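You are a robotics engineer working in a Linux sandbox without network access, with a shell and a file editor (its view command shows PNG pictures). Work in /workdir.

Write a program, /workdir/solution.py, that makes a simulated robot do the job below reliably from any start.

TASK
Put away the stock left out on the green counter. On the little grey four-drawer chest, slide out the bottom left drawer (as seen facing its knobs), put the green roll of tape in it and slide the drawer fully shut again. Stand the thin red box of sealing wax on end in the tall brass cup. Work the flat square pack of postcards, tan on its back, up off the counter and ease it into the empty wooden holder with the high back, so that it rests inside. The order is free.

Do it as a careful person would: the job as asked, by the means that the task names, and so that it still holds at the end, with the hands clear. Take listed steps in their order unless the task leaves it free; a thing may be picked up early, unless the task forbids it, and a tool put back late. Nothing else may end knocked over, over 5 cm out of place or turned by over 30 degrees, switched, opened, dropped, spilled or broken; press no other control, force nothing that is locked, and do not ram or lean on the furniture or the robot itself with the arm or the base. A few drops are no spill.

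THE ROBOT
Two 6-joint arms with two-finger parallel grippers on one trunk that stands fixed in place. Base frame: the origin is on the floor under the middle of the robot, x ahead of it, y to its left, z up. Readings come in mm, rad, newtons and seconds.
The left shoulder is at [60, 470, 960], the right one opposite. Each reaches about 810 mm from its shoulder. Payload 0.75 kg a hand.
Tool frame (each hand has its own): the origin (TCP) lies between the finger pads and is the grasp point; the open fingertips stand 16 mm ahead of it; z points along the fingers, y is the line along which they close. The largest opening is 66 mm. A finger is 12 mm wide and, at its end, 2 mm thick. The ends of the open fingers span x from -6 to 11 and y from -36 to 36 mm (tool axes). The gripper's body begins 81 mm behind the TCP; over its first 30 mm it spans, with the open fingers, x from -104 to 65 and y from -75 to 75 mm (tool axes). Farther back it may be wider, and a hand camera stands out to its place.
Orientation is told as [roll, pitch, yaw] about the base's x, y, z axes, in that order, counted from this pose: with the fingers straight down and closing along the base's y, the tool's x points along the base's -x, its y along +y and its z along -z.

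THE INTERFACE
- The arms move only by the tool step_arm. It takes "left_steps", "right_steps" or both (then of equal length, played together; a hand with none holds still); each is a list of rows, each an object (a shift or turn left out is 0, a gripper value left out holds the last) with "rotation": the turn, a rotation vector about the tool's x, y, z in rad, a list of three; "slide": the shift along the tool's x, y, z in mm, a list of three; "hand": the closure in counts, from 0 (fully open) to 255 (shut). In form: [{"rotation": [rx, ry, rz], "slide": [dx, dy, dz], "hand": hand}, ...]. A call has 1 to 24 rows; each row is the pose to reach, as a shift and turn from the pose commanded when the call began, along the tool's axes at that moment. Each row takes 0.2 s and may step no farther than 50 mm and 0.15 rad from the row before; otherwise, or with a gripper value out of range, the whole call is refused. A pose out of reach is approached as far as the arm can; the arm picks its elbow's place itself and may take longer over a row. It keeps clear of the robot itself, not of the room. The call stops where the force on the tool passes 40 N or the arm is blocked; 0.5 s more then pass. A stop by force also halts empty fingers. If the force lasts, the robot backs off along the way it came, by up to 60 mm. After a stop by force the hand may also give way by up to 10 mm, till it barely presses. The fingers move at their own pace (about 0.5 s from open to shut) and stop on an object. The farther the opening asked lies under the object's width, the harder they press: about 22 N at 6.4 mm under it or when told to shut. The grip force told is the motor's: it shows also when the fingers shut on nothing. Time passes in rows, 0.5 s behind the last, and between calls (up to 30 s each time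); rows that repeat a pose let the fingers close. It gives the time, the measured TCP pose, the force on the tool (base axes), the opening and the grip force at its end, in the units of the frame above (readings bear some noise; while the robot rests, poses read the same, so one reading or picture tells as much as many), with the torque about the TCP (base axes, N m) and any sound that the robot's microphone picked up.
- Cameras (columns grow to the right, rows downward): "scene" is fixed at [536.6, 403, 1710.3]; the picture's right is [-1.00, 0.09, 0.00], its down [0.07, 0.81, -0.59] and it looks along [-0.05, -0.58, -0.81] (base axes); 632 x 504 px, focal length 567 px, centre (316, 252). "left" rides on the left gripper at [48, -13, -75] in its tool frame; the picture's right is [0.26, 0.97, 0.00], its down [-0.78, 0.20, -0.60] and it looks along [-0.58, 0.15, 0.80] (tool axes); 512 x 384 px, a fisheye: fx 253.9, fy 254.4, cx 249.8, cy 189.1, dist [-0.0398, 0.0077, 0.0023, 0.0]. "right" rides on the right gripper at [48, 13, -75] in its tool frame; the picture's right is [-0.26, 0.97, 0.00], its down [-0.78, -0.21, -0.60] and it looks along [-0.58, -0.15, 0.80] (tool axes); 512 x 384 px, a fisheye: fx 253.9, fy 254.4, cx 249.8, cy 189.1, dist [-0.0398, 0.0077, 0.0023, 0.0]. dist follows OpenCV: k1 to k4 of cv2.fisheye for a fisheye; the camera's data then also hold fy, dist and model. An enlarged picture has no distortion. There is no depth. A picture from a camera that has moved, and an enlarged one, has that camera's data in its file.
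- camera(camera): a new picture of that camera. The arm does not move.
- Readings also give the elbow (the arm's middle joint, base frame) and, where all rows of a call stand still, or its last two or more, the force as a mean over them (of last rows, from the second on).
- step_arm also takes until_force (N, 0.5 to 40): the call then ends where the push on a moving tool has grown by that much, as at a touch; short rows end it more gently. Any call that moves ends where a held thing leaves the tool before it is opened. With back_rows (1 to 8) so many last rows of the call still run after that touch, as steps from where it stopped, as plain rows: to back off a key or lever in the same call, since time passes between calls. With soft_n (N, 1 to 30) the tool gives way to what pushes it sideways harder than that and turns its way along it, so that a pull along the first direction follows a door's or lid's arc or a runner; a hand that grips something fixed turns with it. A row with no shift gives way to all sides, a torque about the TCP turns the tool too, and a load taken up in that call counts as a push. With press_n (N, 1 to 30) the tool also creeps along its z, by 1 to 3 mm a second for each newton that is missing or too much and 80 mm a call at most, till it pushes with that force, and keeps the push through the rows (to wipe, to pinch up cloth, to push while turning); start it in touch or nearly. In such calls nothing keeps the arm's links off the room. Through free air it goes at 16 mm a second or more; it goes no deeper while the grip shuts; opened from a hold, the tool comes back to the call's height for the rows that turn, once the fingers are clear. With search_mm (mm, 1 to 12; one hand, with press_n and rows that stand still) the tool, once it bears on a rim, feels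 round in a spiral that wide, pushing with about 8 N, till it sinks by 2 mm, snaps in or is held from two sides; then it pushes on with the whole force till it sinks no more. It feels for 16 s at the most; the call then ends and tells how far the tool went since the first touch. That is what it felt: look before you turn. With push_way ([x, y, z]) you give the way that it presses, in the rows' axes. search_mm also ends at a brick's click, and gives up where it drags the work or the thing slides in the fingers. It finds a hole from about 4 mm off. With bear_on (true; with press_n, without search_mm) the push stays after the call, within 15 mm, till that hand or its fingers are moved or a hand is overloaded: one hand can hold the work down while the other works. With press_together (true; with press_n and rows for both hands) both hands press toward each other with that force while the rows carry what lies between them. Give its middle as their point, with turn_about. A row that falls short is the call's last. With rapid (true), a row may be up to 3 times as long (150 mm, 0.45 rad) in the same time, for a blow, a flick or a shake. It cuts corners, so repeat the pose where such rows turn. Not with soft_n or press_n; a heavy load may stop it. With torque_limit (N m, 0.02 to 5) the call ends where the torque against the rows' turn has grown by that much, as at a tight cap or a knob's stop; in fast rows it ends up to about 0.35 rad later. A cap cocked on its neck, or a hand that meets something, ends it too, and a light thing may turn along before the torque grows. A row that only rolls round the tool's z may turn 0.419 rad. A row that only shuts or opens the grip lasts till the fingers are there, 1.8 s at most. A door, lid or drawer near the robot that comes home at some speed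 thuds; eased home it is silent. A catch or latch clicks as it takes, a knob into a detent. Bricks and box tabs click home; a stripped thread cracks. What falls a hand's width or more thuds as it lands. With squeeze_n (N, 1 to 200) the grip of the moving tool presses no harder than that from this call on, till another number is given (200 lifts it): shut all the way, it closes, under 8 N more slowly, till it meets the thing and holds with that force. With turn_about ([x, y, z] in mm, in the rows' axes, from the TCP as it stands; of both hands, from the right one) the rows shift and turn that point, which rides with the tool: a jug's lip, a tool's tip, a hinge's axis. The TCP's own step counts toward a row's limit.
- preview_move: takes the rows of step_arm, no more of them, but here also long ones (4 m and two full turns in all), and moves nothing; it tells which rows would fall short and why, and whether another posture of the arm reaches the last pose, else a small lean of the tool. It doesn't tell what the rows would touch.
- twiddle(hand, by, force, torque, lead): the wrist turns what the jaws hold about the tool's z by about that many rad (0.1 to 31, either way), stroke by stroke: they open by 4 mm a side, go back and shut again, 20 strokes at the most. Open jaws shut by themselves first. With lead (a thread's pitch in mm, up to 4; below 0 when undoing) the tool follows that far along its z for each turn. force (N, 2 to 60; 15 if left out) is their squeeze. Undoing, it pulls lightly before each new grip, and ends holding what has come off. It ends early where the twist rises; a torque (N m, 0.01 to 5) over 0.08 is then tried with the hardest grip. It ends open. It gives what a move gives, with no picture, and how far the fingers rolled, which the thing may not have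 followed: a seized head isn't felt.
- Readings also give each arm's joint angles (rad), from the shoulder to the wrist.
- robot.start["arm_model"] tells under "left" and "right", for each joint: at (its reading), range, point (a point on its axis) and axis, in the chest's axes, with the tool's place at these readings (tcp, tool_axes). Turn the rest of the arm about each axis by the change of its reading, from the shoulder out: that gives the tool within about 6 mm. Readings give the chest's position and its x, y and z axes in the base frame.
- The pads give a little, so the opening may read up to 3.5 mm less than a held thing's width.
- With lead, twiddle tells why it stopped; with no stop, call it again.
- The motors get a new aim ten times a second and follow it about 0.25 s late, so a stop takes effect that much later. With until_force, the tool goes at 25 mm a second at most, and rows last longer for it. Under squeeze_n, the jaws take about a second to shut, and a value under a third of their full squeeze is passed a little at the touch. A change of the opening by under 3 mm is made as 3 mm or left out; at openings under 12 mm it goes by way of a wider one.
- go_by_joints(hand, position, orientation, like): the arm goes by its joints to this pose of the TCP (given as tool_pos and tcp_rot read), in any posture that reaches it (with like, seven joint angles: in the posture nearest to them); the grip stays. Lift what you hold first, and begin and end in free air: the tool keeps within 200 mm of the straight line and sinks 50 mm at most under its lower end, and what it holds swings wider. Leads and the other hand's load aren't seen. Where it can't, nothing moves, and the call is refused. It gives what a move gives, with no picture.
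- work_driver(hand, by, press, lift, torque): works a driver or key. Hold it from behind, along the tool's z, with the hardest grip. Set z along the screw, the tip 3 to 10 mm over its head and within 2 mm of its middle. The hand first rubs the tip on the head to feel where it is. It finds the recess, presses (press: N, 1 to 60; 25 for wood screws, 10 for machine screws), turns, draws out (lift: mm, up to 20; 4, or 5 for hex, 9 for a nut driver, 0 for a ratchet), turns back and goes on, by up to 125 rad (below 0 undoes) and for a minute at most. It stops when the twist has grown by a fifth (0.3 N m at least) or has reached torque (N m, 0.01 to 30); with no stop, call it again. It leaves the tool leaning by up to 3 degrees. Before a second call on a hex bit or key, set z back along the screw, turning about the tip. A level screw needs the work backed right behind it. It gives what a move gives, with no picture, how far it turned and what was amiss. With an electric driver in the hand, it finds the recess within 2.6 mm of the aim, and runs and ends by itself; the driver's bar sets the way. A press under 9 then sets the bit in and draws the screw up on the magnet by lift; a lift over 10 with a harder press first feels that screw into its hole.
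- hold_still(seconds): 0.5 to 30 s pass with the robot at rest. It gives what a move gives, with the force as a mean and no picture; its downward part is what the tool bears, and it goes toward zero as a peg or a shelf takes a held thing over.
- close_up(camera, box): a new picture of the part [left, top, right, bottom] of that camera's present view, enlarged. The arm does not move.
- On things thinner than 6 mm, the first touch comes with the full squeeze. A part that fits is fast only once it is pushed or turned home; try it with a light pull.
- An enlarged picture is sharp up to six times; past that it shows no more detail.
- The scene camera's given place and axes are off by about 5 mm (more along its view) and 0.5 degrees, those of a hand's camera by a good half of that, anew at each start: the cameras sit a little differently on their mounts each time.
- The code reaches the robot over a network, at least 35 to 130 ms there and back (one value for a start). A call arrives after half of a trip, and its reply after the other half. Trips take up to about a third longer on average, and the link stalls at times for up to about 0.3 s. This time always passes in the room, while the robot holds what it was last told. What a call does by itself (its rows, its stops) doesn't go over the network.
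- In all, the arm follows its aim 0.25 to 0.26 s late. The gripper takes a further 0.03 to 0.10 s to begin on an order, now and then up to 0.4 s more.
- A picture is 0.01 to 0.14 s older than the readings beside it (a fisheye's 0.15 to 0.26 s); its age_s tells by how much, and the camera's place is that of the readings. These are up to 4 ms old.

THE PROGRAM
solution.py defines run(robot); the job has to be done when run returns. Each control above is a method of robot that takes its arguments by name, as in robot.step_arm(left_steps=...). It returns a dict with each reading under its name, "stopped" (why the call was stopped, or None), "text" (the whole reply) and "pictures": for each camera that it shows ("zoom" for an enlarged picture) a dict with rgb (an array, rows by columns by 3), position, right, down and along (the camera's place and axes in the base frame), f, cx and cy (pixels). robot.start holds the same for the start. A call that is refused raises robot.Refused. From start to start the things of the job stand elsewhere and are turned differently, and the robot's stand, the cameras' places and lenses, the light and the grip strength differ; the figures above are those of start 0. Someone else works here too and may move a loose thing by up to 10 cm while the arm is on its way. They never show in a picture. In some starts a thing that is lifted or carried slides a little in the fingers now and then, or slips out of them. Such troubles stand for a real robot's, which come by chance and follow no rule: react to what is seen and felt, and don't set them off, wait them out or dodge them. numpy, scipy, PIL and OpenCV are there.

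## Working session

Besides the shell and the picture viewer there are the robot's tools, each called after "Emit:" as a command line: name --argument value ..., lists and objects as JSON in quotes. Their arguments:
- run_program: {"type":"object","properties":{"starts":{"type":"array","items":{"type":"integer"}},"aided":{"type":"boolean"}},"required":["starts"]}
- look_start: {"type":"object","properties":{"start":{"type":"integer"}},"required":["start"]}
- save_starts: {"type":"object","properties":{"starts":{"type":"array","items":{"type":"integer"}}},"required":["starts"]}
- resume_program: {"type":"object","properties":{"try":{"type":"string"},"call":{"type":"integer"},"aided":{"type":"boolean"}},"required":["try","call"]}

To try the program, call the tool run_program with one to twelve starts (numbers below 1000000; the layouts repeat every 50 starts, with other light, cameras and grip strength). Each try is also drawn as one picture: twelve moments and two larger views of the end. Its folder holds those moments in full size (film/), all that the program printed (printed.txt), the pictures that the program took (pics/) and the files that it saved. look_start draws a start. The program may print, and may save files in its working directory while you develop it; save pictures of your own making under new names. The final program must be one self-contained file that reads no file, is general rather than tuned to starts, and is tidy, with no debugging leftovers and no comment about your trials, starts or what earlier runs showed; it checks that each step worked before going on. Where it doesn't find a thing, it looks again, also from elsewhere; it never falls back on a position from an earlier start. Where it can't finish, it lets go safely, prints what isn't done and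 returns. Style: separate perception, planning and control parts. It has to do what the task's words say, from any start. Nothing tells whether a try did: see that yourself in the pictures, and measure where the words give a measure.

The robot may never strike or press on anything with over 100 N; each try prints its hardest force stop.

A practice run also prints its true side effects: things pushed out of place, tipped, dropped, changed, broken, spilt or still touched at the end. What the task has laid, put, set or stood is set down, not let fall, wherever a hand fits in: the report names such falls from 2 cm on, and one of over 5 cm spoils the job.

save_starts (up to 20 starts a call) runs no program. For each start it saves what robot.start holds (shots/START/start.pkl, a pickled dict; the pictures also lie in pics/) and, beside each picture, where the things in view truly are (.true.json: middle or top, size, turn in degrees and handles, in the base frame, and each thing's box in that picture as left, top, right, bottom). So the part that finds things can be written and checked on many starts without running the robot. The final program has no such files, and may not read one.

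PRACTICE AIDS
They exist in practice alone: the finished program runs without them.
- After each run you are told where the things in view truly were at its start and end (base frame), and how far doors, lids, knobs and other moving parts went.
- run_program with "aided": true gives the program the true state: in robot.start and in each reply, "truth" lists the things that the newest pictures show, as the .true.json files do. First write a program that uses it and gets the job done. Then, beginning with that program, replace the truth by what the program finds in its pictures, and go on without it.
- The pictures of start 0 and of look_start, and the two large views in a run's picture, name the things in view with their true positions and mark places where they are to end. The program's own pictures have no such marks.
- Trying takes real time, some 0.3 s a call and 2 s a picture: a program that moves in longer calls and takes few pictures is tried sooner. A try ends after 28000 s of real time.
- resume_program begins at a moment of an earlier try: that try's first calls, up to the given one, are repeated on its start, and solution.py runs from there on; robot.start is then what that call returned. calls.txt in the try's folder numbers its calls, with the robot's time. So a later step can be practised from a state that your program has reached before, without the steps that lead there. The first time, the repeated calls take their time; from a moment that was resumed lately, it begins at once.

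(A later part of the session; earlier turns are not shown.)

```bash
cd /workdir/dev; cat sm.py; python3 sm.py 017; grep -n "SETBACK" -B8 -A22 ../runs/017_start11/out.txt | cut -c1-200 | tail -60
```

```text
"""sm.py RUNPREFIX : short summary of runs"""
import sys,glob,re,itertools
for pre in sys.argv[1:]:
  for d in sorted(glob.glob(f'/workdir/runs/{pre}*'),key=lambda d:int(d.split('start')[-1])):
    o=[]
    try: L=open(d+'/out.txt').read().split('\n')
    except OSError: continue
    for i,l in enumerate(L):
        m=re.match(r'== (look_closely|make_handy|give_up|put_down|drag_pack) ?(\w*)',l)
        if m: o.append(m[1].replace('look_closely','near')+':'+m[2])
        if l.startswith('SETBACK'): o.append(f'[{i}]!'+l[8:70])
        m=re.match(r'PLAN (.*): (-?\d+) ',l)
        if m and (int(m[2])<97 and 'tape into' not in m[1] or int(m[2])<8): o.append(f'{m[1]}={m[2]}')
        if l.startswith('Traceback'): o.append('CRASH')
        if l.startswith('  !') and 'None' in l: o.append(f'[{i}]'+l[4:90])
    o=[k+(f' x{n}' if (n:=len(list(g)))>1 else '') for k,g in itertools.groupby(o)]
    print(d.split('/')[-1],' | '.join(o)[:900])
017_start1 near:holder
017_start3 
017_start6 near:tape | near:holder | near:pack x2
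017_start7 near:holder
017_start11 [15]!there is no room to stand the wax in the cup | make_handy:wax | put_down:left | put the wax down=96 | [60]!the left arm was stopped: stopped in row 6 (left hand): the he | give_up:wax
017_start43 near:wax | near:cup | near:tape
11-== find wax (call 9)
12-look 4 call 13 take_in ['scene', 'scene', 'left', 'right'] 1.2s {'wax': 1.29}  ch[4,-2,1] ho[4,-2,0] pa[3,-2,1] wa[2,0,0] ta[2,-1,1]
13-== find cup (call 13)
14-look 5 call 17 take_in ['scene', 'scene', 'left', 'right'] 1.3s {'cup': 1.03}  ch[4,-2,1] ho[4,-2,0] pa[3,-2,1] wa[2,0,0] ta[3,-2,1]
15-== with_room wax  (call 17)
16:SETBACK there is no room to stand the wax in the cup
17-== make_handy wax (call 17)
18-PLAN lift the wax: 116 ['left', 0, 82, 54, 26] 0.8s
19-== pick wax left (call 17)
20-== reach wax left (call 17)
21-  l 19 rows 13 to [433.1 227.4 955.2] err [-0.   0.6  0.6] F [-15.   8.  -2.] gap 41.9 
22-look 6 call 21 take_in ['left', 'scene'] 0.3s {}  ch[4,-2,1] ho[4,-2,0] pa[2,-2,1] wa[3,1,0] ta[3,-1,1]
23-  l 22 rows 7 to [438.  224.8 917.3] err [0.9 0.5 0.8] F [ 4. -1.  7.] gap 41.9 
24-look 7 call 23 take_in ['left'] 0.2s {}  ch[4,-2,1] ho[4,-2,0] pa[3,-1,1] wa[4,1,0] cu[6,-1,0] ta[3,-1,1]
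25-  l 24 rows 6 to [441.5 222.6 896. ] err [-0.1  0.4 -0.8] F [ 3. -1.  6.] gap 41.9 
26-look 8 call 25 take_in ['left'] 0.2s {}  ch[4,-2,1] ho[4,-2,0] pa[3,-1,1] wa[3,1,0] cu[5,-1,0] ta[3,-1,1]
27-  l 26 rows 1 to [441.4 223.  895.8] err [ 0.4  0.1 -1.1] F [12. -7. -3.] gap 41.9 
28-== shut 200 (call 26)
29-   gap 13.2
30-  l 28 rows 6 to [442.1 223.2 929.5] err [ 0.7 -0.5  0.3] F [  0.   0. -10.] gap 13.2 touch
31-look 9 call 30 take_in ['left', 'scene'] 0.6s {'tape': 0.0}  ch[4,-2,1] ho[4,-2,0] pa[3,-1,1] wa[3,1,1] cu[6,-1,0] ta[3,-1,1]
32-look 10 call 30 locate ['left', 'scene'] 0.1s ('wax', 10, 0.55, '[ 3.1 -0.  10.   1. ]')  ch[4,-2,1] ho[4,-2,0] pa[3,-1,1] wa[3,1,1] cu[6,-1,0] ta[3,-1,1]
33-== put_down left (call 30)
34-PLAN put the wax down: 96 [100, 70, -44, -24] 2.8s
35-  l 31 rows 7 to [384.4  67.7 933.3] err [-0.7 -0.8  0.4] F [-13.  17.  -4.] gap 13.2 
36-look 11 call 33 take_in ['left', 'scene'] 0.7s {'tape': 0.03}  ch[4,-1,1] ho[4,-1,0] pa[3,-1,1] wa[4,2,3] cu[6,-1,0] ta[3,0,1]
37-look 12 call 33 locate ['left', 'scene'] 0.1s ('wax', 10, 0.56, '[ 3.1  0.1 10.2  1. ]')  ch[4,-2,1] ho[4,-2,0] pa[3,-1,1] wa[3,1,3] cu[6,-1,0] ta[3,0,1]
38-  l 34 rows 6 to [384.   68.4 903.4] err [-0.1  0.4 -1.1] F [-0.  1.  4.] gap 13.2 
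--
53-  l 50 rows 6 to [357.2 105.1 901. ] err [ 0.2 -1.2  1.7] F [-10.  12.   1.] gap 41.9 
54-  l 51 rows 1 to [356.8 105.5 901.7] err [ 0.8 -1.4  0.5] F [ 9. -7. -0.] gap 41.9 
55-  l 52 rows 1 to [356.9 105.3 901.4] err [-0.8  0.7 -0.6] F [ 0. -3. -3.] gap 41.9 
56-look 16 call 53 take_in ['left'] 0.3s {}  ch[5,-1,1] ho[4,-2,0] pa[3,-1,1] wa[5,1,0] cu[7,-1,0] ta[4,0,1]
57-  l 54 rows 1 to [357.7 104.9 902. ] err [-0.9  0.9 -0.1] F [ 3. -6. -7.] gap 41.9 
58-== shut 200 (call 54)
59-   gap 13.2
60-  ! 56 step_arm stopped in row 6 (left hand): the held thing left the tool; the commanded pose is now the measured one []
61:SETBACK the left arm was stopped: stopped in row 6 (left hand): the held thing left the tool; the commanded pose is now the measured one
62-  l 57 rows 6 to [357.5 105.  937.5] err [0.3 0.9 0.2] F [-2.  4. -3.] gap 0.0 touch
63-== recover (call 57)
64-== give_up wax (call 57)
65-  l 59 rows 9 to [358.1 105.5 988.2] err [ 1.2 -0.2  0.3] F [  0.   0. -11.] gap 13.9 touch
66-== stow_wax (call 59)
67-== find wax (call 59)
68-PLAN rest the arm: 160 [260, 290, 1100] 0.0s
69-  l 60 rows 10 to [ 260.8  290.8 1101.3] err [ 0.1 -0.1  1. ] F [  8. -10.   8.] gap 13.9 
70-look 17 call 65 take_in ['scene', 'scene', 'left', 'right'] 5.2s {'wax': 1.33}  ch[6,-2,1] ho[5,-2,0] pa[3,-1,1] wa[4,1,0] cu[7,-1,0] ta[4,0,1]
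71-== find cup (call 65)
72-look 18 call 69 take_in ['scene', 'scene', 'left', 'right'] 1.3s {'cup': 1.1}  ch[6,-2,1] ho[5,-2,0] pa[3,-1,1] wa[5,1,0] cu[7,-1,0] ta[4,0,1]
73-== with_room wax  (call 69)
74-PLAN stand the wax in the cup: 100 ['left', 0, 56, 15, 22, 5, 3, 2, 10, 12] 1.2s
75-== pick wax left (call 69)
76-== reach wax left (call 69)
77-  l 71 rows 10 to [332.6 136.6 949.5] err [-0.3  1.2 -0.4] F [ 2. -2.  7.] gap 41.9 
78-look 19 call 73 take_in ['left', 'scene'] 0.3s {}  ch[6,-2,1] ho[5,-2,0] pa[4,-1,1] wa[5,1,0] cu[7,-1,0] ta[4,0,1]
79-  l 74 rows 7 to [346.7 121.2 917.5] err [ 0.4 -0.9  0.1] F [-10.  10.   2.] gap 41.9 
80-look 20 call 75 take_in ['left'] 0.1s {}  ch[6,-2,1] ho[5,-2,0] pa[4,-1,1] wa[5,1,0] cu[7,-1,0] ta[4,0,1]
81-  l 76 rows 6 to [353.4 111.3 899.5] err [-0.5 -1.1  1. ] F [-9. 10.  3.] gap 41.9 
82-  l 77 rows 1 to [353.2 111.5 899.9] err [ 0.8 -1.   0.3] F [ 5. -5. -3.] gap 41.9 
83-look 21 call 78 take_in ['left'] 0.1s {}  ch[6,-2,1] ho[5,-2,0] pa[4,-1,1] wa[5,0,0] cu[7,-1,0] ta[5,0,1]
```

Emit:
run_program --starts '[109,110,112,114,115,116,117,119,120,121,122,123]' --aided true

```text
start 109: the program ran to its end; ended at 362 s after 197 calls; force stops 0; side effects: none; picture: runs/018_start109/film.png
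truly, at the start (base frame, mm): third small drawer middle [547.0, -82.0, 888.0], slid to 0.0 (shut 0.0, open 50.0); washi tape roll middle [280.0, 54.0, 867.0], turned 160.0 degrees; third small drawer tray top [547.0, -82.0, 868.0], turned -90.0 degrees; sealing wax box middle [411.0, 102.0, 883.0], turned 33.0 degrees; postcard pack middle [262.0, -259.0, 863.0], turned -90.0 degrees; postcard box top [421.0, -341.0, 865.0], turned 60.0 degrees; postcard box middle [421.0, -341.0, 901.0], turned 60.0 degrees; second small drawer middle [546.0, -158.0, 953.0], slid to 0.0 (shut 0.0, open 50.0); brass cup middle [527.0, 40.0, 910.0], turned -173.0 degrees; first small drawer middle [547.0, -82.0, 953.0], slid to 0.0 (shut 0.0, open 50.0); three key middle [451.0, 342.0, 965.0], slid to -0.0 (shut 0.0, open 3.0); small drawer chest middle [550.0, -120.0, 927.0], turned -90.0 degrees; fourth small drawer middle [546.0, -158.0, 888.0], slid to 0.0 (shut 0.0, open 50.0); clear key middle [535.0, 297.0, 965.0], slid to -0.0 (shut 0.0, open 3.0); spray bottle trigger middle [643.0, -300.0, 1085.0], turned to -0.0 degrees (shut 0.0, open 20.0); five key middle [493.0, 381.0, 965.0], slid to -0.0 (shut 0.0, open 3.0)
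truly, at the end (base frame, mm): third small drawer middle [548.0, -82.0, 888.0], slid to -0.0 (shut 0.0, open 50.0); third small drawer tray top [548.0, -82.0, 868.0], turned -90.0 degrees; sealing wax box middle [526.0, 42.0, 918.0], turned -148.0 degrees; postcard pack middle [390.0, -324.0, 916.0], turned 60.0 degrees; postcard box top [421.0, -341.0, 865.0], turned 60.0 degrees; cash key middle [451.0, 297.0, 965.0], slid to -0.0 (shut 0.0, open 3.0); zero key middle [409.0, 420.0, 965.0], slid to -0.0 (shut 0.0, open 3.0); three key middle [451.0, 342.0, 965.0], slid to -0.0 (shut 0.0, open 3.0); two dollar coin middle [372.0, 322.0, 876.0], turned -90.0 degrees; one key middle [451.0, 420.0, 965.0], slid to -0.0 (shut 0.0, open 3.0); postcard box middle [421.0, -341.0, 901.0], turned 60.0 degrees; add key middle [493.0, 297.0, 965.0], slid to -0.0 (shut 0.0, open 3.0); six key middle [493.0, 342.0, 965.0], slid to -0.0 (shut 0.0, open 3.0); cash drawer middle [433.0, 419.0, 889.0], slid to 0.0 (shut 0.0, open 170.0); clear key middle [535.0, 297.0, 965.0], slid to -0.0 (shut 0.0, open 3.0); nine key middle [535.0, 342.0, 965.0], slid to -0.0 (shut 0.0, open 3.0)
truly, parts that move: third small drawer slides from 0 (shut) to 50 (open) mm: 0 at the start, 0 to 50 on the way, -0 at the end; second small drawer slides from 0 (shut) to 50 (open) mm: 0 at the start, 0 to 0 on the way, 0 at the end; first small drawer slides from 0 (shut) to 50 (open) mm: 0 at the start, 0 to 0 on the way, 0 at the end; three key slides from 0 (shut) to 3 (open) mm: -0 at the start, -0 to -0 on the way, -0 at the end; fourth small drawer slides from 0 (shut) to 50 (open) mm: 0 at the start, 0 to 0 on the way, 0 at the end; clear key slides from 0 (shut) to 3 (open) mm: -0 at the start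, -0 to -0 on the way, -0 at the end; spray bottle trigger turns from 0 (shut) to 20 (open) degrees: -0 at the start, -0 to -0 on the way, -0 at the end; five key slides from 0 (shut) to 3 (open) mm: -0 at the start, -0 to -0 on the way, -0 at the end

start 110: the program ran to its end; ended at 369 s after 212 calls; force stops 0; side effects: none; picture: runs/018_start110/film.png
truly, at the start (base frame, mm): third small drawer middle [547.0, -82.0, 888.0], slid to 0.0 (shut 0.0, open 50.0); washi tape roll middle [272.0, 23.0, 867.0], turned 6.0 degrees; third small drawer tray top [547.0, -82.0, 868.0], turned -90.0 degrees; sealing wax box middle [287.0, 181.0, 883.0], turned 70.0 degrees; postcard pack middle [262.0, -259.0, 863.0], turned -90.0 degrees; postcard box top [428.0, -289.0, 865.0], turned -168.0 degrees; postcard box middle [428.0, -289.0, 901.0], turned -168.0 degrees; brass cup middle [486.0, 97.0, 910.0], turned 139.0 degrees; second small drawer middle [547.0, -158.0, 953.0], slid to 0.0 (shut 0.0, open 50.0); first small drawer middle [547.0, -82.0, 953.0], slid to 0.0 (shut 0.0, open 50.0); cash key middle [451.0, 297.0, 965.0], slid to -0.0 (shut 0.0, open 3.0); small drawer chest middle [550.0, -120.0, 927.0], turned -90.0 degrees; fourth small drawer middle [547.0, -158.0, 888.0], slid to 0.0 (shut 0.0, open 50.0); spray bottle trigger middle [643.0, -300.0, 1085.0], turned to -0.0 degrees (shut 0.0, open 20.0); three key middle [451.0, 342.0, 965.0], slid to -0.0 (shut 0.0, open 3.0); clear key middle [535.0, 297.0, 965.0], slid to -0.0 (shut 0.0, open 3.0)
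truly, at the end (base frame, mm): third small drawer middle [548.0, -80.0, 888.0], slid to -0.0 (shut 0.0, open 50.0); third small drawer tray top [549.0, -80.0, 868.0], turned -90.0 degrees; sealing wax box middle [487.0, 98.0, 918.0], turned -131.0 degrees; postcard pack middle [435.0, -324.0, 916.0], turned -168.0 degrees; postcard box top [428.0, -289.0, 865.0], turned -168.0 degrees; cash key middle [451.0, 297.0, 965.0], slid to -0.0 (shut 0.0, open 3.0); zero key middle [409.0, 420.0, 965.0], slid to -0.0 (shut 0.0, open 3.0); three key middle [451.0, 342.0, 965.0], slid to -0.0 (shut 0.0, open 3.0); two key middle [451.0, 381.0, 965.0], slid to -0.0 (shut 0.0, open 3.0); two dollar coin middle [372.0, 322.0, 876.0], turned -90.0 degrees; one key middle [451.0, 420.0, 965.0], slid to -0.0 (shut 0.0, open 3.0); add key middle [493.0, 297.0, 965.0], slid to -0.0 (shut 0.0, open 3.0); postcard box middle [428.0, -289.0, 901.0], turned -168.0 degrees; six key middle [493.0, 342.0, 965.0], slid to -0.0 (shut 0.0, open 3.0); five key middle [493.0, 381.0, 965.0], slid to -0.0 (shut 0.0, open 3.0); four key middle [493.0, 420.0, 965.0], slid to -0.0 (shut 0.0, open 3.0)
truly, parts that move: third small drawer slides from 0 (shut) to 50 (open) mm: 0 at the start, 0 to 50 on the way, -0 at the end; second small drawer slides from 0 (shut) to 50 (open) mm: 0 at the start, 0 to 0.4 on the way, 0.4 at the end; first small drawer slides from 0 (shut) to 50 (open) mm: 0 at the start, 0 to 0.2 on the way, 0.2 at the end; cash key slides from 0 (shut) to 3 (open) mm: -0 at the start, -0 to -0 on the way, -0 at the end; fourth small drawer slides from 0 (shut) to 50 (open) mm: 0 at the start, 0 to 0.3 on the way, 0.3 at the end; spray bottle trigger turns from 0 (shut) to 20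 (open) degrees: -0 at the start, -0 to -0 on the way, -0 at the end; three key slides from 0 (shut) to 3 (open) mm: -0 at the start, -0 to -0 on the way, -0 at the end; clear key slides from 0 (shut) to 3 (open) mm: -0 at the start, -0 to -0 on the way, -0 at the end

start 112: the program ran to its end; ended at 347 s after 195 calls; force stops 0; side effects: none; picture: runs/018_start112/film.png
truly, at the start (base frame, mm): third small drawer middle [547.0, 18.0, 888.0], slid to 0.0 (shut 0.0, open 50.0); washi tape roll middle [308.0, 87.0, 867.0], turned -28.0 degrees; third small drawer tray top [547.0, 18.0, 868.0], turned -90.0 degrees; sealing wax box middle [446.0, 135.0, 883.0], turned 80.0 degrees; postcard pack middle [262.0, -159.0, 863.0], turned -90.0 degrees; postcard box top [387.0, -290.0, 865.0], turned -175.0 degrees; second small drawer middle [547.0, -58.0, 953.0], slid to 0.0 (shut 0.0, open 50.0); first small drawer middle [547.0, 18.0, 953.0], slid to 0.0 (shut 0.0, open 50.0); postcard box middle [387.0, -290.0, 901.0], turned -175.0 degrees; small drawer chest middle [550.0, -20.0, 927.0], turned -90.0 degrees; fourth small drawer middle [547.0, -58.0, 888.0], slid to 0.0 (shut 0.0, open 50.0); brass cup middle [525.0, 246.0, 910.0], turned -46.0 degrees; cash key middle [451.0, 397.0, 965.0], slid to -0.0 (shut 0.0, open 3.0); spray bottle trigger middle [643.0, -200.0, 1085.0], turned to -0.0 degrees (shut 0.0, open 20.0); add key middle [493.0, 397.0, 965.0], slid to -0.0 (shut 0.0, open 3.0); three key middle [451.0, 442.0, 965.0], slid to -0.0 (shut 0.0, open 3.0)
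truly, at the end (base frame, mm): third small drawer middle [548.0, 18.0, 888.0], slid to -0.0 (shut 0.0, open 50.0); sealing wax box middle [524.0, 247.0, 918.0], turned -112.0 degrees; postcard pack middle [389.0, -324.0, 916.0], turned 5.0 degrees; postcard box top [387.0, -290.0, 865.0], turned -175.0 degrees; postcard box middle [387.0, -290.0, 901.0], turned -175.0 degrees; cash key middle [451.0, 397.0, 965.0], slid to -0.0 (shut 0.0, open 3.0); three key middle [451.0, 442.0, 965.0], slid to -0.0 (shut 0.0, open 3.0); two dollar coin middle [372.0, 422.0, 876.0], turned -90.0 degrees; add key middle [493.0, 397.0, 965.0], slid to -0.0 (shut 0.0, open 3.0); two key middle [451.0, 481.0, 965.0], slid to -0.0 (shut 0.0, open 3.0); zero key middle [409.0, 520.0, 965.0], slid to -0.0 (shut 0.0, open 3.0); six key middle [493.0, 442.0, 965.0], slid to -0.0 (shut 0.0, open 3.0); one key middle [451.0, 520.0, 965.0], slid to -0.0 (shut 0.0, open 3.0); clear key middle [535.0, 397.0, 965.0], slid to -0.0 (shut 0.0, open 3.0); five key middle [493.0, 481.0, 965.0], slid to -0.0 (shut 0.0, open 3.0); brass cup middle [525.0, 246.0, 910.0], turned -46.0 degrees
truly, parts that move: third small drawer slides from 0 (shut) to 50 (open) mm: 0 at the start, 0 to 50 on the way, -0 at the end; second small drawer slides from 0 (shut) to 50 (open) mm: 0 at the start, 0 to 0 on the way, 0 at the end; first small drawer slides from 0 (shut) to 50 (open) mm: 0 at the start, 0 to 0 on the way, 0 at the end; fourth small drawer slides from 0 (shut) to 50 (open) mm: 0 at the start, 0 to 0 on the way, 0 at the end; cash key slides from 0 (shut) to 3 (open) mm: -0 at the start, -0 to -0 on the way, -0 at the end; spray bottle trigger turns from 0 (shut) to 20 (open) degrees: -0 at the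 start, -0 to -0 on the way, -0 at the end; add key slides from 0 (shut) to 3 (open) mm: -0 at the start, -0 to -0 on the way, -0 at the end; three key slides from 0 (shut) to 3 (open) mm: -0 at the start, -0 to -0 on the way, -0 at the end

start 114: the program ran to its end; ended at 454 s after 258 calls; force stops 0; side effects: none; picture: runs/018_start114/film.png
truly, at the start (base frame, mm): third small drawer middle [597.0, -32.0, 888.0], slid to 0.0 (shut 0.0, open 50.0); washi tape roll middle [438.0, 75.0, 867.0], turned 44.0 degrees; sealing wax box middle [335.0, 90.0, 883.0], turned -24.0 degrees; postcard pack middle [312.0, -209.0, 863.0], turned -90.0 degrees; postcard box top [491.0, -266.0, 865.0], turned -46.0 degrees; postcard box middle [491.0, -266.0, 901.0], turned -46.0 degrees; second small drawer middle [597.0, -108.0, 953.0], slid to 0.0 (shut 0.0, open 50.0); cash key middle [501.0, 347.0, 965.0], slid to -0.0 (shut 0.0, open 3.0); first small drawer middle [597.0, -32.0, 953.0], slid to 0.0 (shut 0.0, open 50.0); small drawer chest middle [600.0, -70.0, 927.0], turned -90.0 degrees; spray bottle trigger middle [693.0, -250.0, 1085.0], turned to -0.0 degrees (shut 0.0, open 20.0); add key middle [543.0, 347.0, 965.0], slid to -0.0 (shut 0.0, open 3.0); fourth small drawer middle [597.0, -108.0, 888.0], slid to 0.0 (shut 0.0, open 50.0); three key middle [501.0, 392.0, 965.0], slid to -0.0 (shut 0.0, open 3.0); brass cup middle [615.0, 167.0, 910.0], turned 22.0 degrees; clear key middle [585.0, 347.0, 965.0], slid to -0.0 (shut 0.0, open 3.0)
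truly, at the end (base frame, mm): third small drawer middle [605.0, -36.0, 888.0], slid to -0.0 (shut 0.0, open 50.0); third small drawer tray top [606.0, -36.0, 868.0], turned -91.0 degrees; sealing wax box middle [612.0, 169.0, 918.0], turned -103.0 degrees; postcard pack middle [516.0, -244.0, 915.0], turned 134.0 degrees; postcard box top [491.0, -266.0, 865.0], turned -46.0 degrees; cash key middle [501.0, 347.0, 965.0], slid to -0.0 (shut 0.0, open 3.0); three key middle [501.0, 392.0, 965.0], slid to -0.0 (shut 0.0, open 3.0); zero key middle [459.0, 470.0, 965.0], slid to -0.0 (shut 0.0, open 3.0); two key middle [501.0, 431.0, 965.0], slid to -0.0 (shut 0.0, open 3.0); add key middle [543.0, 347.0, 965.0], slid to -0.0 (shut 0.0, open 3.0); postcard box middle [491.0, -266.0, 901.0], turned -46.0 degrees; six key middle [543.0, 392.0, 965.0], slid to -0.0 (shut 0.0, open 3.0); one key middle [501.0, 470.0, 965.0], slid to -0.0 (shut 0.0, open 3.0); five key middle [543.0, 431.0, 965.0], slid to -0.0 (shut 0.0, open 3.0); clear key middle [585.0, 347.0, 965.0], slid to -0.0 (shut 0.0, open 3.0); cash drawer middle [483.0, 469.0, 889.0], slid to 0.0 (shut 0.0, open 170.0)
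truly, parts that move: third small drawer slides from 0 (shut) to 50 (open) mm: 0 at the start, 0 to 50 on the way, -0 at the end; second small drawer slides from 0 (shut) to 50 (open) mm: 0 at the start, 0 to 1.5 on the way, 1.4 at the end; cash key slides from 0 (shut) to 3 (open) mm: -0 at the start, -0 to -0 on the way, -0 at the end; first small drawer slides from 0 (shut) to 50 (open) mm: 0 at the start, 0 to 0 on the way, 0 at the end; spray bottle trigger turns from 0 (shut) to 20 (open) degrees: -0 at the start, -0 to -0 on the way, -0 at the end; add key slides from 0 (shut) to 3 (open) mm: -0 at the start, -0 to -0 on the way, -0 at the end; fourth small drawer slides from 0 (shut) to 50 (open) mm: 0 at the start, 0 to 0.5 on the way, 0.5 at the end; three key slides from 0 (shut) to 3 (open) mm: -0 at the start, -0 to -0 on the way, -0 at the end
Setback: the wax has slid in the fingers.
Setback: the pack has moved.

start 115: the program ran to its end; ended at 356 s after 201 calls; force stops 0; side effects: none; picture: runs/018_start115/film.png
truly, at the start (base frame, mm): third small drawer middle [647.0, -32.0, 888.0], slid to 0.0 (shut 0.0, open 50.0); washi tape roll middle [413.0, 105.0, 867.0], turned -90.0 degrees; third small drawer tray top [647.0, -32.0, 868.0], turned -90.0 degrees; sealing wax box middle [356.0, 145.0, 883.0], turned -161.0 degrees; brass cup top [675.0, 136.0, 864.0], turned -71.0 degrees; postcard pack middle [362.0, -209.0, 863.0], turned -90.0 degrees; postcard box top [520.0, -232.0, 865.0], turned -113.0 degrees; postcard box middle [520.0, -232.0, 901.0], turned -113.0 degrees; second small drawer middle [647.0, -108.0, 953.0], slid to 0.0 (shut 0.0, open 50.0); first small drawer middle [647.0, -32.0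, 953.0], slid to 0.0 (shut 0.0, open 50.0); small drawer chest middle [650.0, -70.0, 927.0], turned -90.0 degrees; fourth small drawer middle [647.0, -108.0, 888.0], slid to 0.0 (shut 0.0, open 50.0)
truly, at the end (base frame, mm): third small drawer middle [650.0, -31.0, 888.0], slid to -0.0 (shut 0.0, open 50.0); third small drawer tray top [651.0, -31.0, 868.0], turned -91.0 degrees; sealing wax box middle [676.0, 135.0, 918.0], turned 60.0 degrees; brass cup top [675.0, 136.0, 864.0], turned -71.0 degrees; postcard pack middle [550.0, -248.0, 916.0], turned 67.0 degrees; postcard box top [520.0, -232.0, 865.0], turned -113.0 degrees; cash key middle [551.0, 347.0, 965.0], slid to -0.0 (shut 0.0, open 3.0); postcard box middle [520.0, -232.0, 901.0], turned -113.0 degrees; add key middle [593.0, 347.0, 965.0], slid to -0.0 (shut 0.0, open 3.0); six key middle [593.0, 392.0, 965.0], slid to -0.0 (shut 0.0, open 3.0); cash drawer middle [533.0, 469.0, 889.0], slid to 0.0 (shut 0.0, open 170.0); clear key middle [635.0, 347.0, 965.0], slid to -0.0 (shut 0.0, open 3.0); nine key middle [635.0, 392.0, 965.0], slid to -0.0 (shut 0.0, open 3.0)
truly, parts that move: third small drawer slides from 0 (shut) to 50 (open) mm: 0 at the start, 0 to 50 on the way, -0 at the end; second small drawer slides from 0 (shut) to 50 (open) mm: 0 at the start, 0 to 0 on the way, 0 at the end; first small drawer slides from 0 (shut) to 50 (open) mm: 0 at the start, 0 to 0 on the way, 0 at the end; fourth small drawer slides from 0 (shut) to 50 (open) mm: 0 at the start, 0 to 0 on the way, 0 at the end; two key slides from 0 (shut) to 3 (open) mm: -0 at the start, -0 to -0 on the way, -0 at the end; one key slides from 0 (shut) to 3 (open) mm: -0 at the start, -0 to -0 on the way, -0 at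 the end; cash drawer slides from 0 (shut) to 170 (open) mm: 0 at the start, 0 to 0 on the way, 0 at the end; four key slides from 0 (shut) to 3 (open) mm: -0 at the start, -0 to -0 on the way, -0 at the end

start 116: the program ran to its end; ended at 551 s after 351 calls; force stops 0; side effects: none; picture: runs/018_start116/film.png
truly, at the start (base frame, mm): third small drawer middle [547.0, 18.0, 888.0], slid to 0.0 (shut 0.0, open 50.0); washi tape roll middle [320.0, 73.0, 867.0], turned 142.0 degrees; third small drawer tray top [547.0, 18.0, 868.0], turned -90.0 degrees; sealing wax box middle [308.0, 262.0, 883.0], turned -24.0 degrees; postcard pack middle [262.0, -159.0, 863.0], turned -90.0 degrees; postcard box top [414.0, -225.0, 865.0], turned 23.0 degrees; brass cup middle [431.0, 69.0, 910.0], turned -43.0 degrees; postcard box middle [414.0, -225.0, 901.0], turned 23.0 degrees; cash key middle [451.0, 397.0, 965.0], slid to -0.0 (shut 0.0, open 3.0); first small drawer middle [547.0, 18.0, 953.0], slid to 0.0 (shut 0.0, open 50.0); second small drawer middle [547.0, -58.0, 953.0], slid to 0.0 (shut 0.0, open 50.0); add key middle [493.0, 397.0, 965.0], slid to -0.0 (shut 0.0, open 3.0); three key middle [451.0, 442.0, 965.0], slid to -0.0 (shut 0.0, open 3.0); small drawer chest middle [550.0, -20.0, 927.0], turned -90.0 degrees; clear key middle [535.0, 397.0, 965.0], slid to -0.0 (shut 0.0, open 3.0); six key middle [493.0, 442.0, 965.0], slid to -0.0 (shut 0.0, open 3.0)
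truly, at the end (base frame, mm): third small drawer middle [547.0, 18.0, 888.0], slid to 0.0 (shut 0.0, open 50.0); washi tape roll middle [334.0, 68.0, 867.0], turned 139.0 degrees; sealing wax box middle [434.0, 72.0, 918.0], turned 25.0 degrees; postcard pack middle [401.0, -193.0, 916.0], turned 23.0 degrees; postcard box top [414.0, -225.0, 865.0], turned 23.0 degrees; cash key middle [451.0, 397.0, 965.0], slid to -0.0 (shut 0.0, open 3.0); postcard box middle [414.0, -225.0, 901.0], turned 23.0 degrees; three key middle [451.0, 442.0, 965.0], slid to -0.0 (shut 0.0, open 3.0); two dollar coin middle [372.0, 422.0, 876.0], turned -90.0 degrees; add key middle [493.0, 397.0, 965.0], slid to -0.0 (shut 0.0, open 3.0); two key middle [451.0, 481.0, 965.0], slid to -0.0 (shut 0.0, open 3.0); zero key middle [409.0, 520.0, 965.0], slid to -0.0 (shut 0.0, open 3.0); six key middle [493.0, 442.0, 965.0], slid to -0.0 (shut 0.0, open 3.0); clear key middle [535.0, 397.0, 965.0], slid to -0.0 (shut 0.0, open 3.0); one key middle [451.0, 520.0, 965.0], slid to -0.0 (shut 0.0, open 3.0); five key middle [493.0, 481.0, 965.0], slid to -0.0 (shut 0.0, open 3.0)
truly, parts that move: third small drawer slides from 0 (shut) to 50 (open) mm: 0 at the start, 0 to 0 on the way, 0 at the end; cash key slides from 0 (shut) to 3 (open) mm: -0 at the start, -0 to -0 on the way, -0 at the end; first small drawer slides from 0 (shut) to 50 (open) mm: 0 at the start, 0 to 0 on the way, 0 at the end; second small drawer slides from 0 (shut) to 50 (open) mm: 0 at the start, 0 to 0 on the way, 0 at the end; add key slides from 0 (shut) to 3 (open) mm: -0 at the start, -0 to -0 on the way, -0 at the end; three key slides from 0 (shut) to 3 (open) mm: -0 at the start, -0 to -0 on the way,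 -0 at the end; clear key slides from 0 (shut) to 3 (open) mm: -0 at the start, -0 to -0 on the way, -0 at the end; six key slides from 0 (shut) to 3 (open) mm: -0 at the start, -0 to -0 on the way, -0 at the end
Setback: the left arm was stopped: stopped in row 3 (left hand): the held thing left the tool; the commanded pose is now the measured one.
Setback: there is no room to take the knob.
Setback: there is no room to take the knob.
Setback: there is no room to take the knob.
Setback: there is no room to take the knob.
Setback: there is no room to take the knob.
Setback: there is no room to take the knob.
Setback: there is no room to take the knob.
Not done: the tape in the drawer.

start 117: the program ran to its end; ended at 356 s after 211 calls; force stops 0; side effects: none; picture: runs/018_start117/film.png
truly, at the start (base frame, mm): third small drawer middle [547.0, -82.0, 888.0], slid to 0.0 (shut 0.0, open 50.0); washi tape roll middle [274.0, -25.0, 867.0], turned -25.0 degrees; sealing wax box middle [289.0, 84.0, 883.0], turned -50.0 degrees; postcard pack middle [262.0, -259.0, 863.0], turned -90.0 degrees; postcard box top [512.0, -302.0, 865.0], turned 177.0 degrees; second small drawer middle [547.0, -158.0, 953.0], slid to 0.0 (shut 0.0, open 50.0); first small drawer middle [547.0, -82.0, 953.0], slid to 0.0 (shut 0.0, open 50.0); small drawer chest middle [550.0, -120.0, 927.0], turned -90.0 degrees; postcard box middle [512.0, -302.0, 901.0], turned 177.0 degrees; fourth small drawer middle [547.0, -158.0, 888.0], slid to 0.0 (shut 0.0, open 50.0); brass cup middle [568.0, 82.0, 910.0], turned -153.0 degrees; spray bottle trigger middle [643.0, -300.0, 1085.0], turned to -0.0 degrees (shut 0.0, open 20.0); clear key middle [535.0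, 297.0, 965.0], slid to -0.0 (shut 0.0, open 3.0); six key middle [493.0, 342.0, 965.0], slid to -0.0 (shut 0.0, open 3.0); zero key middle [409.0, 420.0, 965.0], slid to -0.0 (shut 0.0, open 3.0); spray bottle middle [680.0, -300.0, 995.0], turned 0.0 degrees
truly, at the end (base frame, mm): third small drawer middle [547.0, -81.0, 888.0], slid to -0.0 (shut 0.0, open 50.0); third small drawer tray top [548.0, -81.0, 868.0], turned -90.0 degrees; sealing wax box middle [567.0, 83.0, 918.0], turned 52.0 degrees; brass cup top [568.0, 82.0, 864.0], turned -153.0 degrees; postcard pack middle [510.0, -337.0, 916.0], turned 177.0 degrees; postcard box top [512.0, -302.0, 865.0], turned 177.0 degrees; cash key middle [451.0, 297.0, 965.0], slid to -0.0 (shut 0.0, open 3.0); zero key middle [409.0, 420.0, 965.0], slid to -0.0 (shut 0.0, open 3.0); three key middle [451.0, 342.0, 965.0], slid to -0.0 (shut 0.0, open 3.0); two dollar coin middle [372.0, 322.0, 876.0], turned -90.0 degrees; two key middle [451.0, 381.0, 965.0], slid to -0.0 (shut 0.0, open 3.0); one key middle [451.0, 420.0, 965.0], slid to -0.0 (shut 0.0, open 3.0); add key middle [493.0, 297.0, 965.0], slid to -0.0 (shut 0.0, open 3.0); six key middle [493.0, 342.0, 965.0], slid to -0.0 (shut 0.0, open 3.0); five key middle [493.0, 381.0, 965.0], slid to -0.0 (shut 0.0, open 3.0); four key middle [493.0, 420.0, 965.0], slid to -0.0 (shut 0.0, open 3.0)
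truly, parts that move: third small drawer slides from 0 (shut) to 50 (open) mm: 0 at the start, 0 to 50 on the way, -0 at the end; second small drawer slides from 0 (shut) to 50 (open) mm: 0 at the start, 0 to 0 on the way, 0 at the end; first small drawer slides from 0 (shut) to 50 (open) mm: 0 at the start, 0 to 0 on the way, 0 at the end; fourth small drawer slides from 0 (shut) to 50 (open) mm: 0 at the start, 0 to 0 on the way, 0 at the end; spray bottle trigger turns from 0 (shut) to 20 (open) degrees: -0 at the start, -0 to -0 on the way, -0 at the end; clear key slides from 0 (shut) to 3 (open) mm: -0 at the start, -0 to -0 on the way, -0 at the end; six key slides from 0 (shut) to 3 (open) mm: -0 at the start, -0 to -0 on the way, -0 at the end; zero key slides from 0 (shut) to 3 (open) mm: -0 at the start, -0 to -0 on the way, -0 at the end

start 119: the program ran to its end; ended at 530 s after 258 calls; force stops 0; side effects: none; picture: runs/018_start119/film.png
truly, at the start (base frame, mm): third small drawer middle [597.0, 18.0, 888.0], slid to 0.0 (shut 0.0, open 50.0); washi tape roll middle [296.0, 104.0, 867.0], turned -89.0 degrees; third small drawer tray top [597.0, 18.0, 868.0], turned -90.0 degrees; sealing wax box middle [493.0, 124.0, 883.0], turned 170.0 degrees; postcard pack middle [312.0, -159.0, 863.0], turned -90.0 degrees; postcard box top [597.0, -185.0, 865.0], turned 86.0 degrees; second small drawer middle [597.0, -58.0, 953.0], slid to 0.0 (shut 0.0, open 50.0); first small drawer middle [597.0, 18.0, 953.0], slid to 0.0 (shut 0.0, open 50.0); cash key middle [501.0, 397.0, 965.0], slid to -0.0 (shut 0.0, open 3.0); postcard box middle [597.0, -185.0, 901.0], turned 86.0 degrees; small drawer chest middle [600.0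, -20.0, 927.0], turned -90.0 degrees; fourth small drawer middle [597.0, -58.0, 888.0], slid to 0.0 (shut 0.0, open 50.0); three key middle [501.0, 442.0, 965.0], slid to -0.0 (shut 0.0, open 3.0); spray bottle trigger middle [693.0, -200.0, 1085.0], turned to -0.0 degrees (shut 0.0, open 20.0)
truly, at the end (base frame, mm): third small drawer middle [597.0, 19.0, 888.0], slid to -0.0 (shut 0.0, open 50.0); third small drawer tray top [597.0, 19.0, 868.0], turned -90.0 degrees; sealing wax box middle [691.0, 166.0, 918.0], turned 76.0 degrees; brass cup top [688.0, 167.0, 864.0], turned 85.0 degrees; postcard pack middle [563.0, -183.0, 916.0], turned 86.0 degrees; postcard box top [597.0, -185.0, 865.0], turned 86.0 degrees; zero key middle [459.0, 520.0, 965.0], slid to -0.0 (shut 0.0, open 3.0); two key middle [501.0, 481.0, 965.0], slid to -0.0 (shut 0.0, open 3.0); one key middle [501.0, 520.0, 965.0], slid to -0.0 (shut 0.0, open 3.0); cash drawer middle [483.0, 519.0, 889.0], slid to 0.0 (shut 0.0, open 170.0); desk lamp middle [551.0, -460.0, 1088.0], turned -90.0 degrees; postcard box middle [597.0, -185.0, 901.0], turned 86.0 degrees; cash register middle [550.0, 520.0, 960.0], turned -90.0 degrees; second small drawer middle [596.0, -57.0, 953.0], slid to 0.0 (shut 0.0, open 50.0); spray bottle trigger middle [693.0, -200.0, 1085.0], turned to -0.0 degrees (shut 0.0, open 20.0)
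truly, parts that move: third small drawer slides from 0 (shut) to 50 (open) mm: 0 at the start, 0 to 50 on the way, -0 at the end; second small drawer slides from 0 (shut) to 50 (open) mm: 0 at the start, 0 to 0 on the way, 0 at the end; first small drawer slides from 0 (shut) to 50 (open) mm: 0 at the start, 0 to 0 on the way, 0 at the end; cash key slides from 0 (shut) to 3 (open) mm: -0 at the start, -0 to -0 on the way, -0 at the end; fourth small drawer slides from 0 (shut) to 50 (open) mm: 0 at the start, 0 to 0 on the way, 0 at the end; three key slides from 0 (shut) to 3 (open) mm: -0 at the start, -0 to -0 on the way, -0 at the end; spray bottle trigger turns from 0 (shut) to 20 (open) degrees: -0 at the start, -0 to -0 on the way, -0 at the end; two key slides from 0 (shut) to 3 (open) mm: -0 at the start, -0 to -0 on the way, -0 at the end
Setback: the tape has slid in the fingers.
Setback: the tape has slid in the fingers.
Setback: the tape has slid in the fingers.

start 120: the program ran to its end; ended at 362 s after 208 calls; force stops 0; side effects: none; picture: runs/018_start120/film.png
truly, at the start (base frame, mm): third small drawer middle [597.0, -32.0, 888.0], slid to 0.0 (shut 0.0, open 50.0); washi tape roll middle [385.0, 40.0, 867.0], turned -22.0 degrees; third small drawer tray top [597.0, -32.0, 868.0], turned -90.0 degrees; sealing wax box middle [297.0, 131.0, 883.0], turned 15.0 degrees; brass cup top [552.0, 139.0, 864.0], turned -90.0 degrees; postcard pack middle [312.0, -209.0, 863.0], turned -90.0 degrees; postcard box top [511.0, -293.0, 865.0], turned 61.0 degrees; postcard box middle [511.0, -293.0, 901.0], turned 61.0 degrees; second small drawer middle [597.0, -108.0, 953.0], slid to 0.0 (shut 0.0, open 50.0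); brass cup middle [552.0, 139.0, 910.0], turned -90.0 degrees; first small drawer middle [597.0, -32.0, 953.0], slid to 0.0 (shut 0.0, open 50.0); small drawer chest middle [600.0, -70.0, 927.0], turned -90.0 degrees; fourth small drawer middle [597.0, -108.0, 888.0], slid to 0.0 (shut 0.0, open 50.0); spray bottle trigger middle [693.0, -250.0, 1085.0], turned to -0.0 degrees (shut 0.0, open 20.0); three key middle [501.0, 392.0, 965.0], slid to -0.0 (shut 0.0, open 3.0); clear key middle [585.0, 347.0, 965.0], slid to -0.0 (shut 0.0, open 3.0)
truly, at the end (base frame, mm): third small drawer middle [597.0, -31.0, 888.0], slid to -0.0 (shut 0.0, open 50.0); third small drawer tray top [598.0, -31.0, 868.0], turned -91.0 degrees; sealing wax box middle [552.0, 139.0, 918.0], turned -113.0 degrees; brass cup top [552.0, 139.0, 864.0], turned -90.0 degrees; postcard pack middle [481.0, -277.0, 916.0], turned 61.0 degrees; postcard box top [511.0, -293.0, 865.0], turned 61.0 degrees; cash key middle [501.0, 347.0, 965.0], slid to -0.0 (shut 0.0, open 3.0); zero key middle [459.0, 470.0, 965.0], slid to -0.0 (shut 0.0, open 3.0); add key middle [543.0, 347.0, 965.0], slid to -0.0 (shut 0.0, open 3.0); postcard box middle [511.0, -293.0, 901.0], turned 61.0 degrees; cash drawer middle [483.0, 469.0, 889.0], slid to 0.0 (shut 0.0, open 170.0); clear key middle [585.0, 347.0, 965.0], slid to -0.0 (shut 0.0, open 3.0); nine key middle [585.0, 392.0, 965.0], slid to -0.0 (shut 0.0, open 3.0); brass cup middle [552.0, 139.0, 910.0], turned -90.0 degrees; seven key middle [585.0, 470.0, 965.0], slid to -0.0 (shut 0.0, open 3.0); cash register middle [550.0, 470.0, 960.0], turned -90.0 degrees
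truly, parts that move: third small drawer slides from 0 (shut) to 50 (open) mm: 0 at the start, 0 to 50 on the way, -0 at the end; second small drawer slides from 0 (shut) to 50 (open) mm: 0 at the start, 0 to 0 on the way, 0 at the end; first small drawer slides from 0 (shut) to 50 (open) mm: 0 at the start, 0 to 0 on the way, 0 at the end; fourth small drawer slides from 0 (shut) to 50 (open) mm: 0 at the start, 0 to 0 on the way, 0 at the end; spray bottle trigger turns from 0 (shut) to 20 (open) degrees: -0 at the start, -0 to -0 on the way, -0 at the end; three key slides from 0 (shut) to 3 (open) mm: -0 at the start, -0 to -0 on the way, -0 at the end; clear key slides from 0 (shut) to 3 (open) mm: -0 at the start, -0 to -0 on the way, -0 at the end; two key slides from 0 (shut) to 3 (open) mm: -0 at the start, -0 to -0 on the way, -0 at the end

start 121: the program ran to its end; ended at 359 s after 202 calls; force stops 0; side effects: none; picture: runs/018_start121/film.png
truly, at the start (base frame, mm): third small drawer middle [547.0, 18.0, 888.0], slid to 0.0 (shut 0.0, open 50.0); washi tape roll middle [285.0, 98.0, 867.0], turned 129.0 degrees; third small drawer tray top [547.0, 18.0, 868.0], turned -90.0 degrees; sealing wax box middle [253.0, 197.0, 883.0], turned 163.0 degrees; brass cup top [488.0, 232.0, 864.0], turned 103.0 degrees; postcard pack middle [262.0, -159.0, 863.0], turned -90.0 degrees; postcard box top [521.0, -273.0, 865.0], turned -45.0 degrees; second small drawer middle [547.0, -58.0, 953.0], slid to 0.0 (shut 0.0, open 50.0); brass cup middle [488.0, 232.0, 910.0], turned 103.0 degrees; first small drawer middle [547.0, 18.0, 953.0], slid to 0.0 (shut 0.0, open 50.0); small drawer chest middle [550.0, -20.0, 927.0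], turned -90.0 degrees; fourth small drawer middle [547.0, -58.0, 888.0], slid to 0.0 (shut 0.0, open 50.0); spray bottle trigger middle [643.0, -200.0, 1085.0], turned to -0.0 degrees (shut 0.0, open 20.0); postcard box middle [521.0, -273.0, 901.0], turned -45.0 degrees; add key middle [493.0, 397.0, 965.0], slid to -0.0 (shut 0.0, open 3.0); six key middle [493.0, 442.0, 965.0], slid to -0.0 (shut 0.0, open 3.0)
truly, at the end (base frame, mm): sealing wax box middle [488.0, 232.0, 918.0], turned -114.0 degrees; brass cup top [488.0, 232.0, 864.0], turned 103.0 degrees; postcard pack middle [545.0, -249.0, 916.0], turned -45.0 degrees; postcard box top [521.0, -273.0, 865.0], turned -45.0 degrees; three key middle [451.0, 442.0, 965.0], slid to -0.0 (shut 0.0, open 3.0); two dollar coin middle [372.0, 422.0, 876.0], turned -90.0 degrees; two key middle [451.0, 481.0, 965.0], slid to -0.0 (shut 0.0, open 3.0); zero key middle [409.0, 520.0, 965.0], slid to -0.0 (shut 0.0, open 3.0); brass cup middle [488.0, 232.0, 910.0], turned 103.0 degrees; one key middle [451.0, 520.0, 965.0], slid to -0.0 (shut 0.0, open 3.0); five key middle [493.0, 481.0, 965.0], slid to -0.0 (shut 0.0, open 3.0); postcard box middle [521.0, -273.0, 901.0], turned -45.0 degrees; four key middle [493.0, 520.0, 965.0], slid to -0.0 (shut 0.0, open 3.0); cash drawer middle [433.0, 519.0, 889.0], slid to 0.0 (shut 0.0, open 170.0); desk lamp middle [501.0, -460.0, 1088.0], turned -90.0 degrees; seven key middle [535.0, 520.0, 965.0], slid to -0.0 (shut 0.0, open 3.0)
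truly, parts that move: third small drawer slides from 0 (shut) to 50 (open) mm: 0 at the start, 0 to 50 on the way, -0 at the end; second small drawer slides from 0 (shut) to 50 (open) mm: 0 at the start, 0 to 0.1 on the way, 0.1 at the end; first small drawer slides from 0 (shut) to 50 (open) mm: 0 at the start, 0 to 0 on the way, 0 at the end; fourth small drawer slides from 0 (shut) to 50 (open) mm: 0 at the start, 0 to 0 on the way, 0 at the end; spray bottle trigger turns from 0 (shut) to 20 (open) degrees: -0 at the start, -0 to -0 on the way, -0 at the end; add key slides from 0 (shut) to 3 (open) mm: -0 at the start, -0 to -0 on the way, -0 at the end; six key slides from 0 (shut) to 3 (open) mm: -0 at the start, -0 to -0 on the way, -0 at the end; zero key slides from 0 (shut) to 3 (open) mm: -0 at the start, -0 to -0 on the way, -0 at the end

start 122: the program ran to its end; ended at 376 s after 208 calls; force stops 0; side effects: none; picture: runs/018_start122/film.png
truly, at the start (base frame, mm): third small drawer middle [597.0, -32.0, 888.0], slid to 0.0 (shut 0.0, open 50.0); washi tape roll middle [338.0, 70.0, 867.0], turned 65.0 degrees; third small drawer tray top [597.0, -32.0, 868.0], turned -90.0 degrees; sealing wax box middle [326.0, 158.0, 883.0], turned 37.0 degrees; brass cup top [615.0, 136.0, 864.0], turned 59.0 degrees; postcard pack middle [312.0, -209.0, 863.0], turned -90.0 degrees; postcard box top [520.0, -269.0, 865.0], turned -176.0 degrees; second small drawer middle [597.0, -108.0, 953.0], slid to 0.0 (shut 0.0, open 50.0); postcard box middle [520.0, -269.0, 901.0], turned -176.0 degrees; first small drawer middle [597.0, -32.0, 953.0], slid to 0.0 (shut 0.0, open 50.0); small drawer chest middle [600.0, -70.0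, 927.0], turned -90.0 degrees; fourth small drawer middle [597.0, -108.0, 888.0], slid to 0.0 (shut 0.0, open 50.0); spray bottle trigger middle [693.0, -250.0, 1085.0], turned to -0.0 degrees (shut 0.0, open 20.0); three key middle [501.0, 392.0, 965.0], slid to -0.0 (shut 0.0, open 3.0); brass cup middle [615.0, 136.0, 910.0], turned 59.0 degrees; clear key middle [585.0, 347.0, 965.0], slid to -0.0 (shut 0.0, open 3.0)
truly, at the end (base frame, mm): third small drawer middle [599.0, -31.0, 888.0], slid to -0.0 (shut 0.0, open 50.0); third small drawer tray top [599.0, -31.0, 868.0], turned -91.0 degrees; sealing wax box middle [613.0, 136.0, 918.0], turned -122.0 degrees; brass cup top [615.0, 136.0, 864.0], turned 59.0 degrees; postcard pack middle [524.0, -303.0, 916.0], turned 4.0 degrees; postcard box top [520.0, -269.0, 865.0], turned -176.0 degrees; cash key middle [501.0, 347.0, 965.0], slid to -0.0 (shut 0.0, open 3.0); zero key middle [459.0, 470.0, 965.0], slid to -0.0 (shut 0.0, open 3.0); add key middle [543.0, 347.0, 965.0], slid to -0.0 (shut 0.0, open 3.0); one key middle [501.0, 470.0, 965.0], slid to -0.0 (shut 0.0, open 3.0); postcard box middle [520.0, -269.0, 901.0], turned -176.0 degrees; cash drawer middle [483.0, 469.0, 889.0], slid to 0.0 (shut 0.0, open 170.0); clear key middle [585.0, 347.0, 965.0], slid to -0.0 (shut 0.0, open 3.0); cash register middle [550.0, 470.0, 960.0], turned -90.0 degrees; second small drawer middle [598.0, -107.0, 953.0], slid to 0.0 (shut 0.0, open 50.0); desk lamp middle [551.0, -510.0, 1088.0], turned -90.0 degrees
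truly, parts that move: third small drawer slides from 0 (shut) to 50 (open) mm: 0 at the start, 0 to 50 on the way, -0 at the end; second small drawer slides from 0 (shut) to 50 (open) mm: 0 at the start, 0 to 0 on the way, 0 at the end; first small drawer slides from 0 (shut) to 50 (open) mm: 0 at the start, 0 to 0 on the way, 0 at the end; fourth small drawer slides from 0 (shut) to 50 (open) mm: 0 at the start, 0 to 0 on the way, 0 at the end; spray bottle trigger turns from 0 (shut) to 20 (open) degrees: -0 at the start, -0 to -0 on the way, -0 at the end; three key slides from 0 (shut) to 3 (open) mm: -0 at the start, -0 to -0 on the way, -0 at the end; clear key slides from 0 (shut) to 3 (open) mm: -0 at the start, -0 to -0 on the way, -0 at the end; two key slides from 0 (shut) to 3 (open) mm: -0 at the start, -0 to -0 on the way, -0 at the end
Setback: the tape has moved.

start 123: the program ran to its end; ended at 359 s after 207 calls; force stops 0; side effects: none; picture: runs/018_start123/film.png
truly, at the start (base frame, mm): third small drawer middle [597.0, -82.0, 888.0], slid to 0.0 (shut 0.0, open 50.0); washi tape roll middle [461.0, -32.0, 867.0], turned 58.0 degrees; third small drawer tray top [597.0, -82.0, 868.0], turned -90.0 degrees; sealing wax box middle [368.0, 184.0, 883.0], turned -101.0 degrees; postcard pack middle [312.0, -259.0, 863.0], turned -90.0 degrees; postcard box top [471.0, -309.0, 865.0], turned -7.0 degrees; postcard box middle [471.0, -309.0, 901.0], turned -7.0 degrees; brass cup middle [529.0, 121.0, 910.0], turned 37.0 degrees; second small drawer middle [597.0, -158.0, 953.0], slid to 0.0 (shut 0.0, open 50.0); three key middle [501.0, 342.0, 965.0], slid to -0.0 (shut 0.0, open 3.0); first small drawer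 middle [597.0, -82.0, 953.0], slid to 0.0 (shut 0.0, open 50.0); small drawer chest middle [600.0, -120.0, 927.0], turned -90.0 degrees; fourth small drawer middle [597.0, -158.0, 888.0], slid to 0.0 (shut 0.0, open 50.0); two key middle [501.0, 381.0, 965.0], slid to -0.0 (shut 0.0, open 3.0); clear key middle [585.0, 297.0, 965.0], slid to -0.0 (shut 0.0, open 3.0); spray bottle trigger middle [693.0, -300.0, 1085.0], turned to -0.0 degrees (shut 0.0, open 20.0)
truly, at the end (base frame, mm): third small drawer middle [597.0, -81.0, 888.0], slid to -0.0 (shut 0.0, open 50.0); third small drawer tray top [598.0, -81.0, 868.0], turned -91.0 degrees; sealing wax box middle [528.0, 121.0, 918.0], turned 58.0 degrees; postcard pack middle [475.0, -275.0, 915.0], turned -7.0 degrees; postcard box top [471.0, -309.0, 865.0], turned -7.0 degrees; cash key middle [501.0, 297.0, 965.0], slid to -0.0 (shut 0.0, open 3.0); three key middle [501.0, 342.0, 965.0], slid to -0.0 (shut 0.0, open 3.0); postcard box middle [471.0, -309.0, 901.0], turned -7.0 degrees; add key middle [543.0, 297.0, 965.0], slid to -0.0 (shut 0.0, open 3.0); six key middle [543.0, 342.0, 965.0], slid to -0.0 (shut 0.0, open 3.0); five key middle [543.0, 381.0, 965.0], slid to -0.0 (shut 0.0, open 3.0); cash drawer middle [483.0, 419.0, 889.0], slid to 0.0 (shut 0.0, open 170.0); clear key middle [585.0, 297.0, 965.0], slid to -0.0 (shut 0.0, open 3.0); nine key middle [585.0, 342.0, 965.0], slid to -0.0 (shut 0.0, open 3.0); eight key middle [585.0, 381.0, 965.0], slid to -0.0 (shut 0.0, open 3.0); second small drawer middle [596.0, -157.0, 953.0], slid to 0.0 (shut 0.0, open 50.0)
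truly, parts that move: third small drawer slides from 0 (shut) to 50 (open) mm: 0 at the start, 0 to 50 on the way, -0 at the end; second small drawer slides from 0 (shut) to 50 (open) mm: 0 at the start, 0 to 0 on the way, 0 at the end; three key slides from 0 (shut) to 3 (open) mm: -0 at the start, -0 to -0 on the way, -0 at the end; first small drawer slides from 0 (shut) to 50 (open) mm: 0 at the start, 0 to 0 on the way, 0 at the end; fourth small drawer slides from 0 (shut) to 50 (open) mm: 0 at the start, 0 to 0 on the way, 0 at the end; two key slides from 0 (shut) to 3 (open) mm: -0 at the start, -0 to -0 on the way, -0 at the end; clear key slides from 0 (shut) to 3 (open) mm: -0 at the start, -0 to -0 on the way, -0 at the end; spray bottle trigger turns from 0 (shut) to 20 (open) degrees: -0 at the start, -0 to -0 on the way, -0 at the end
```

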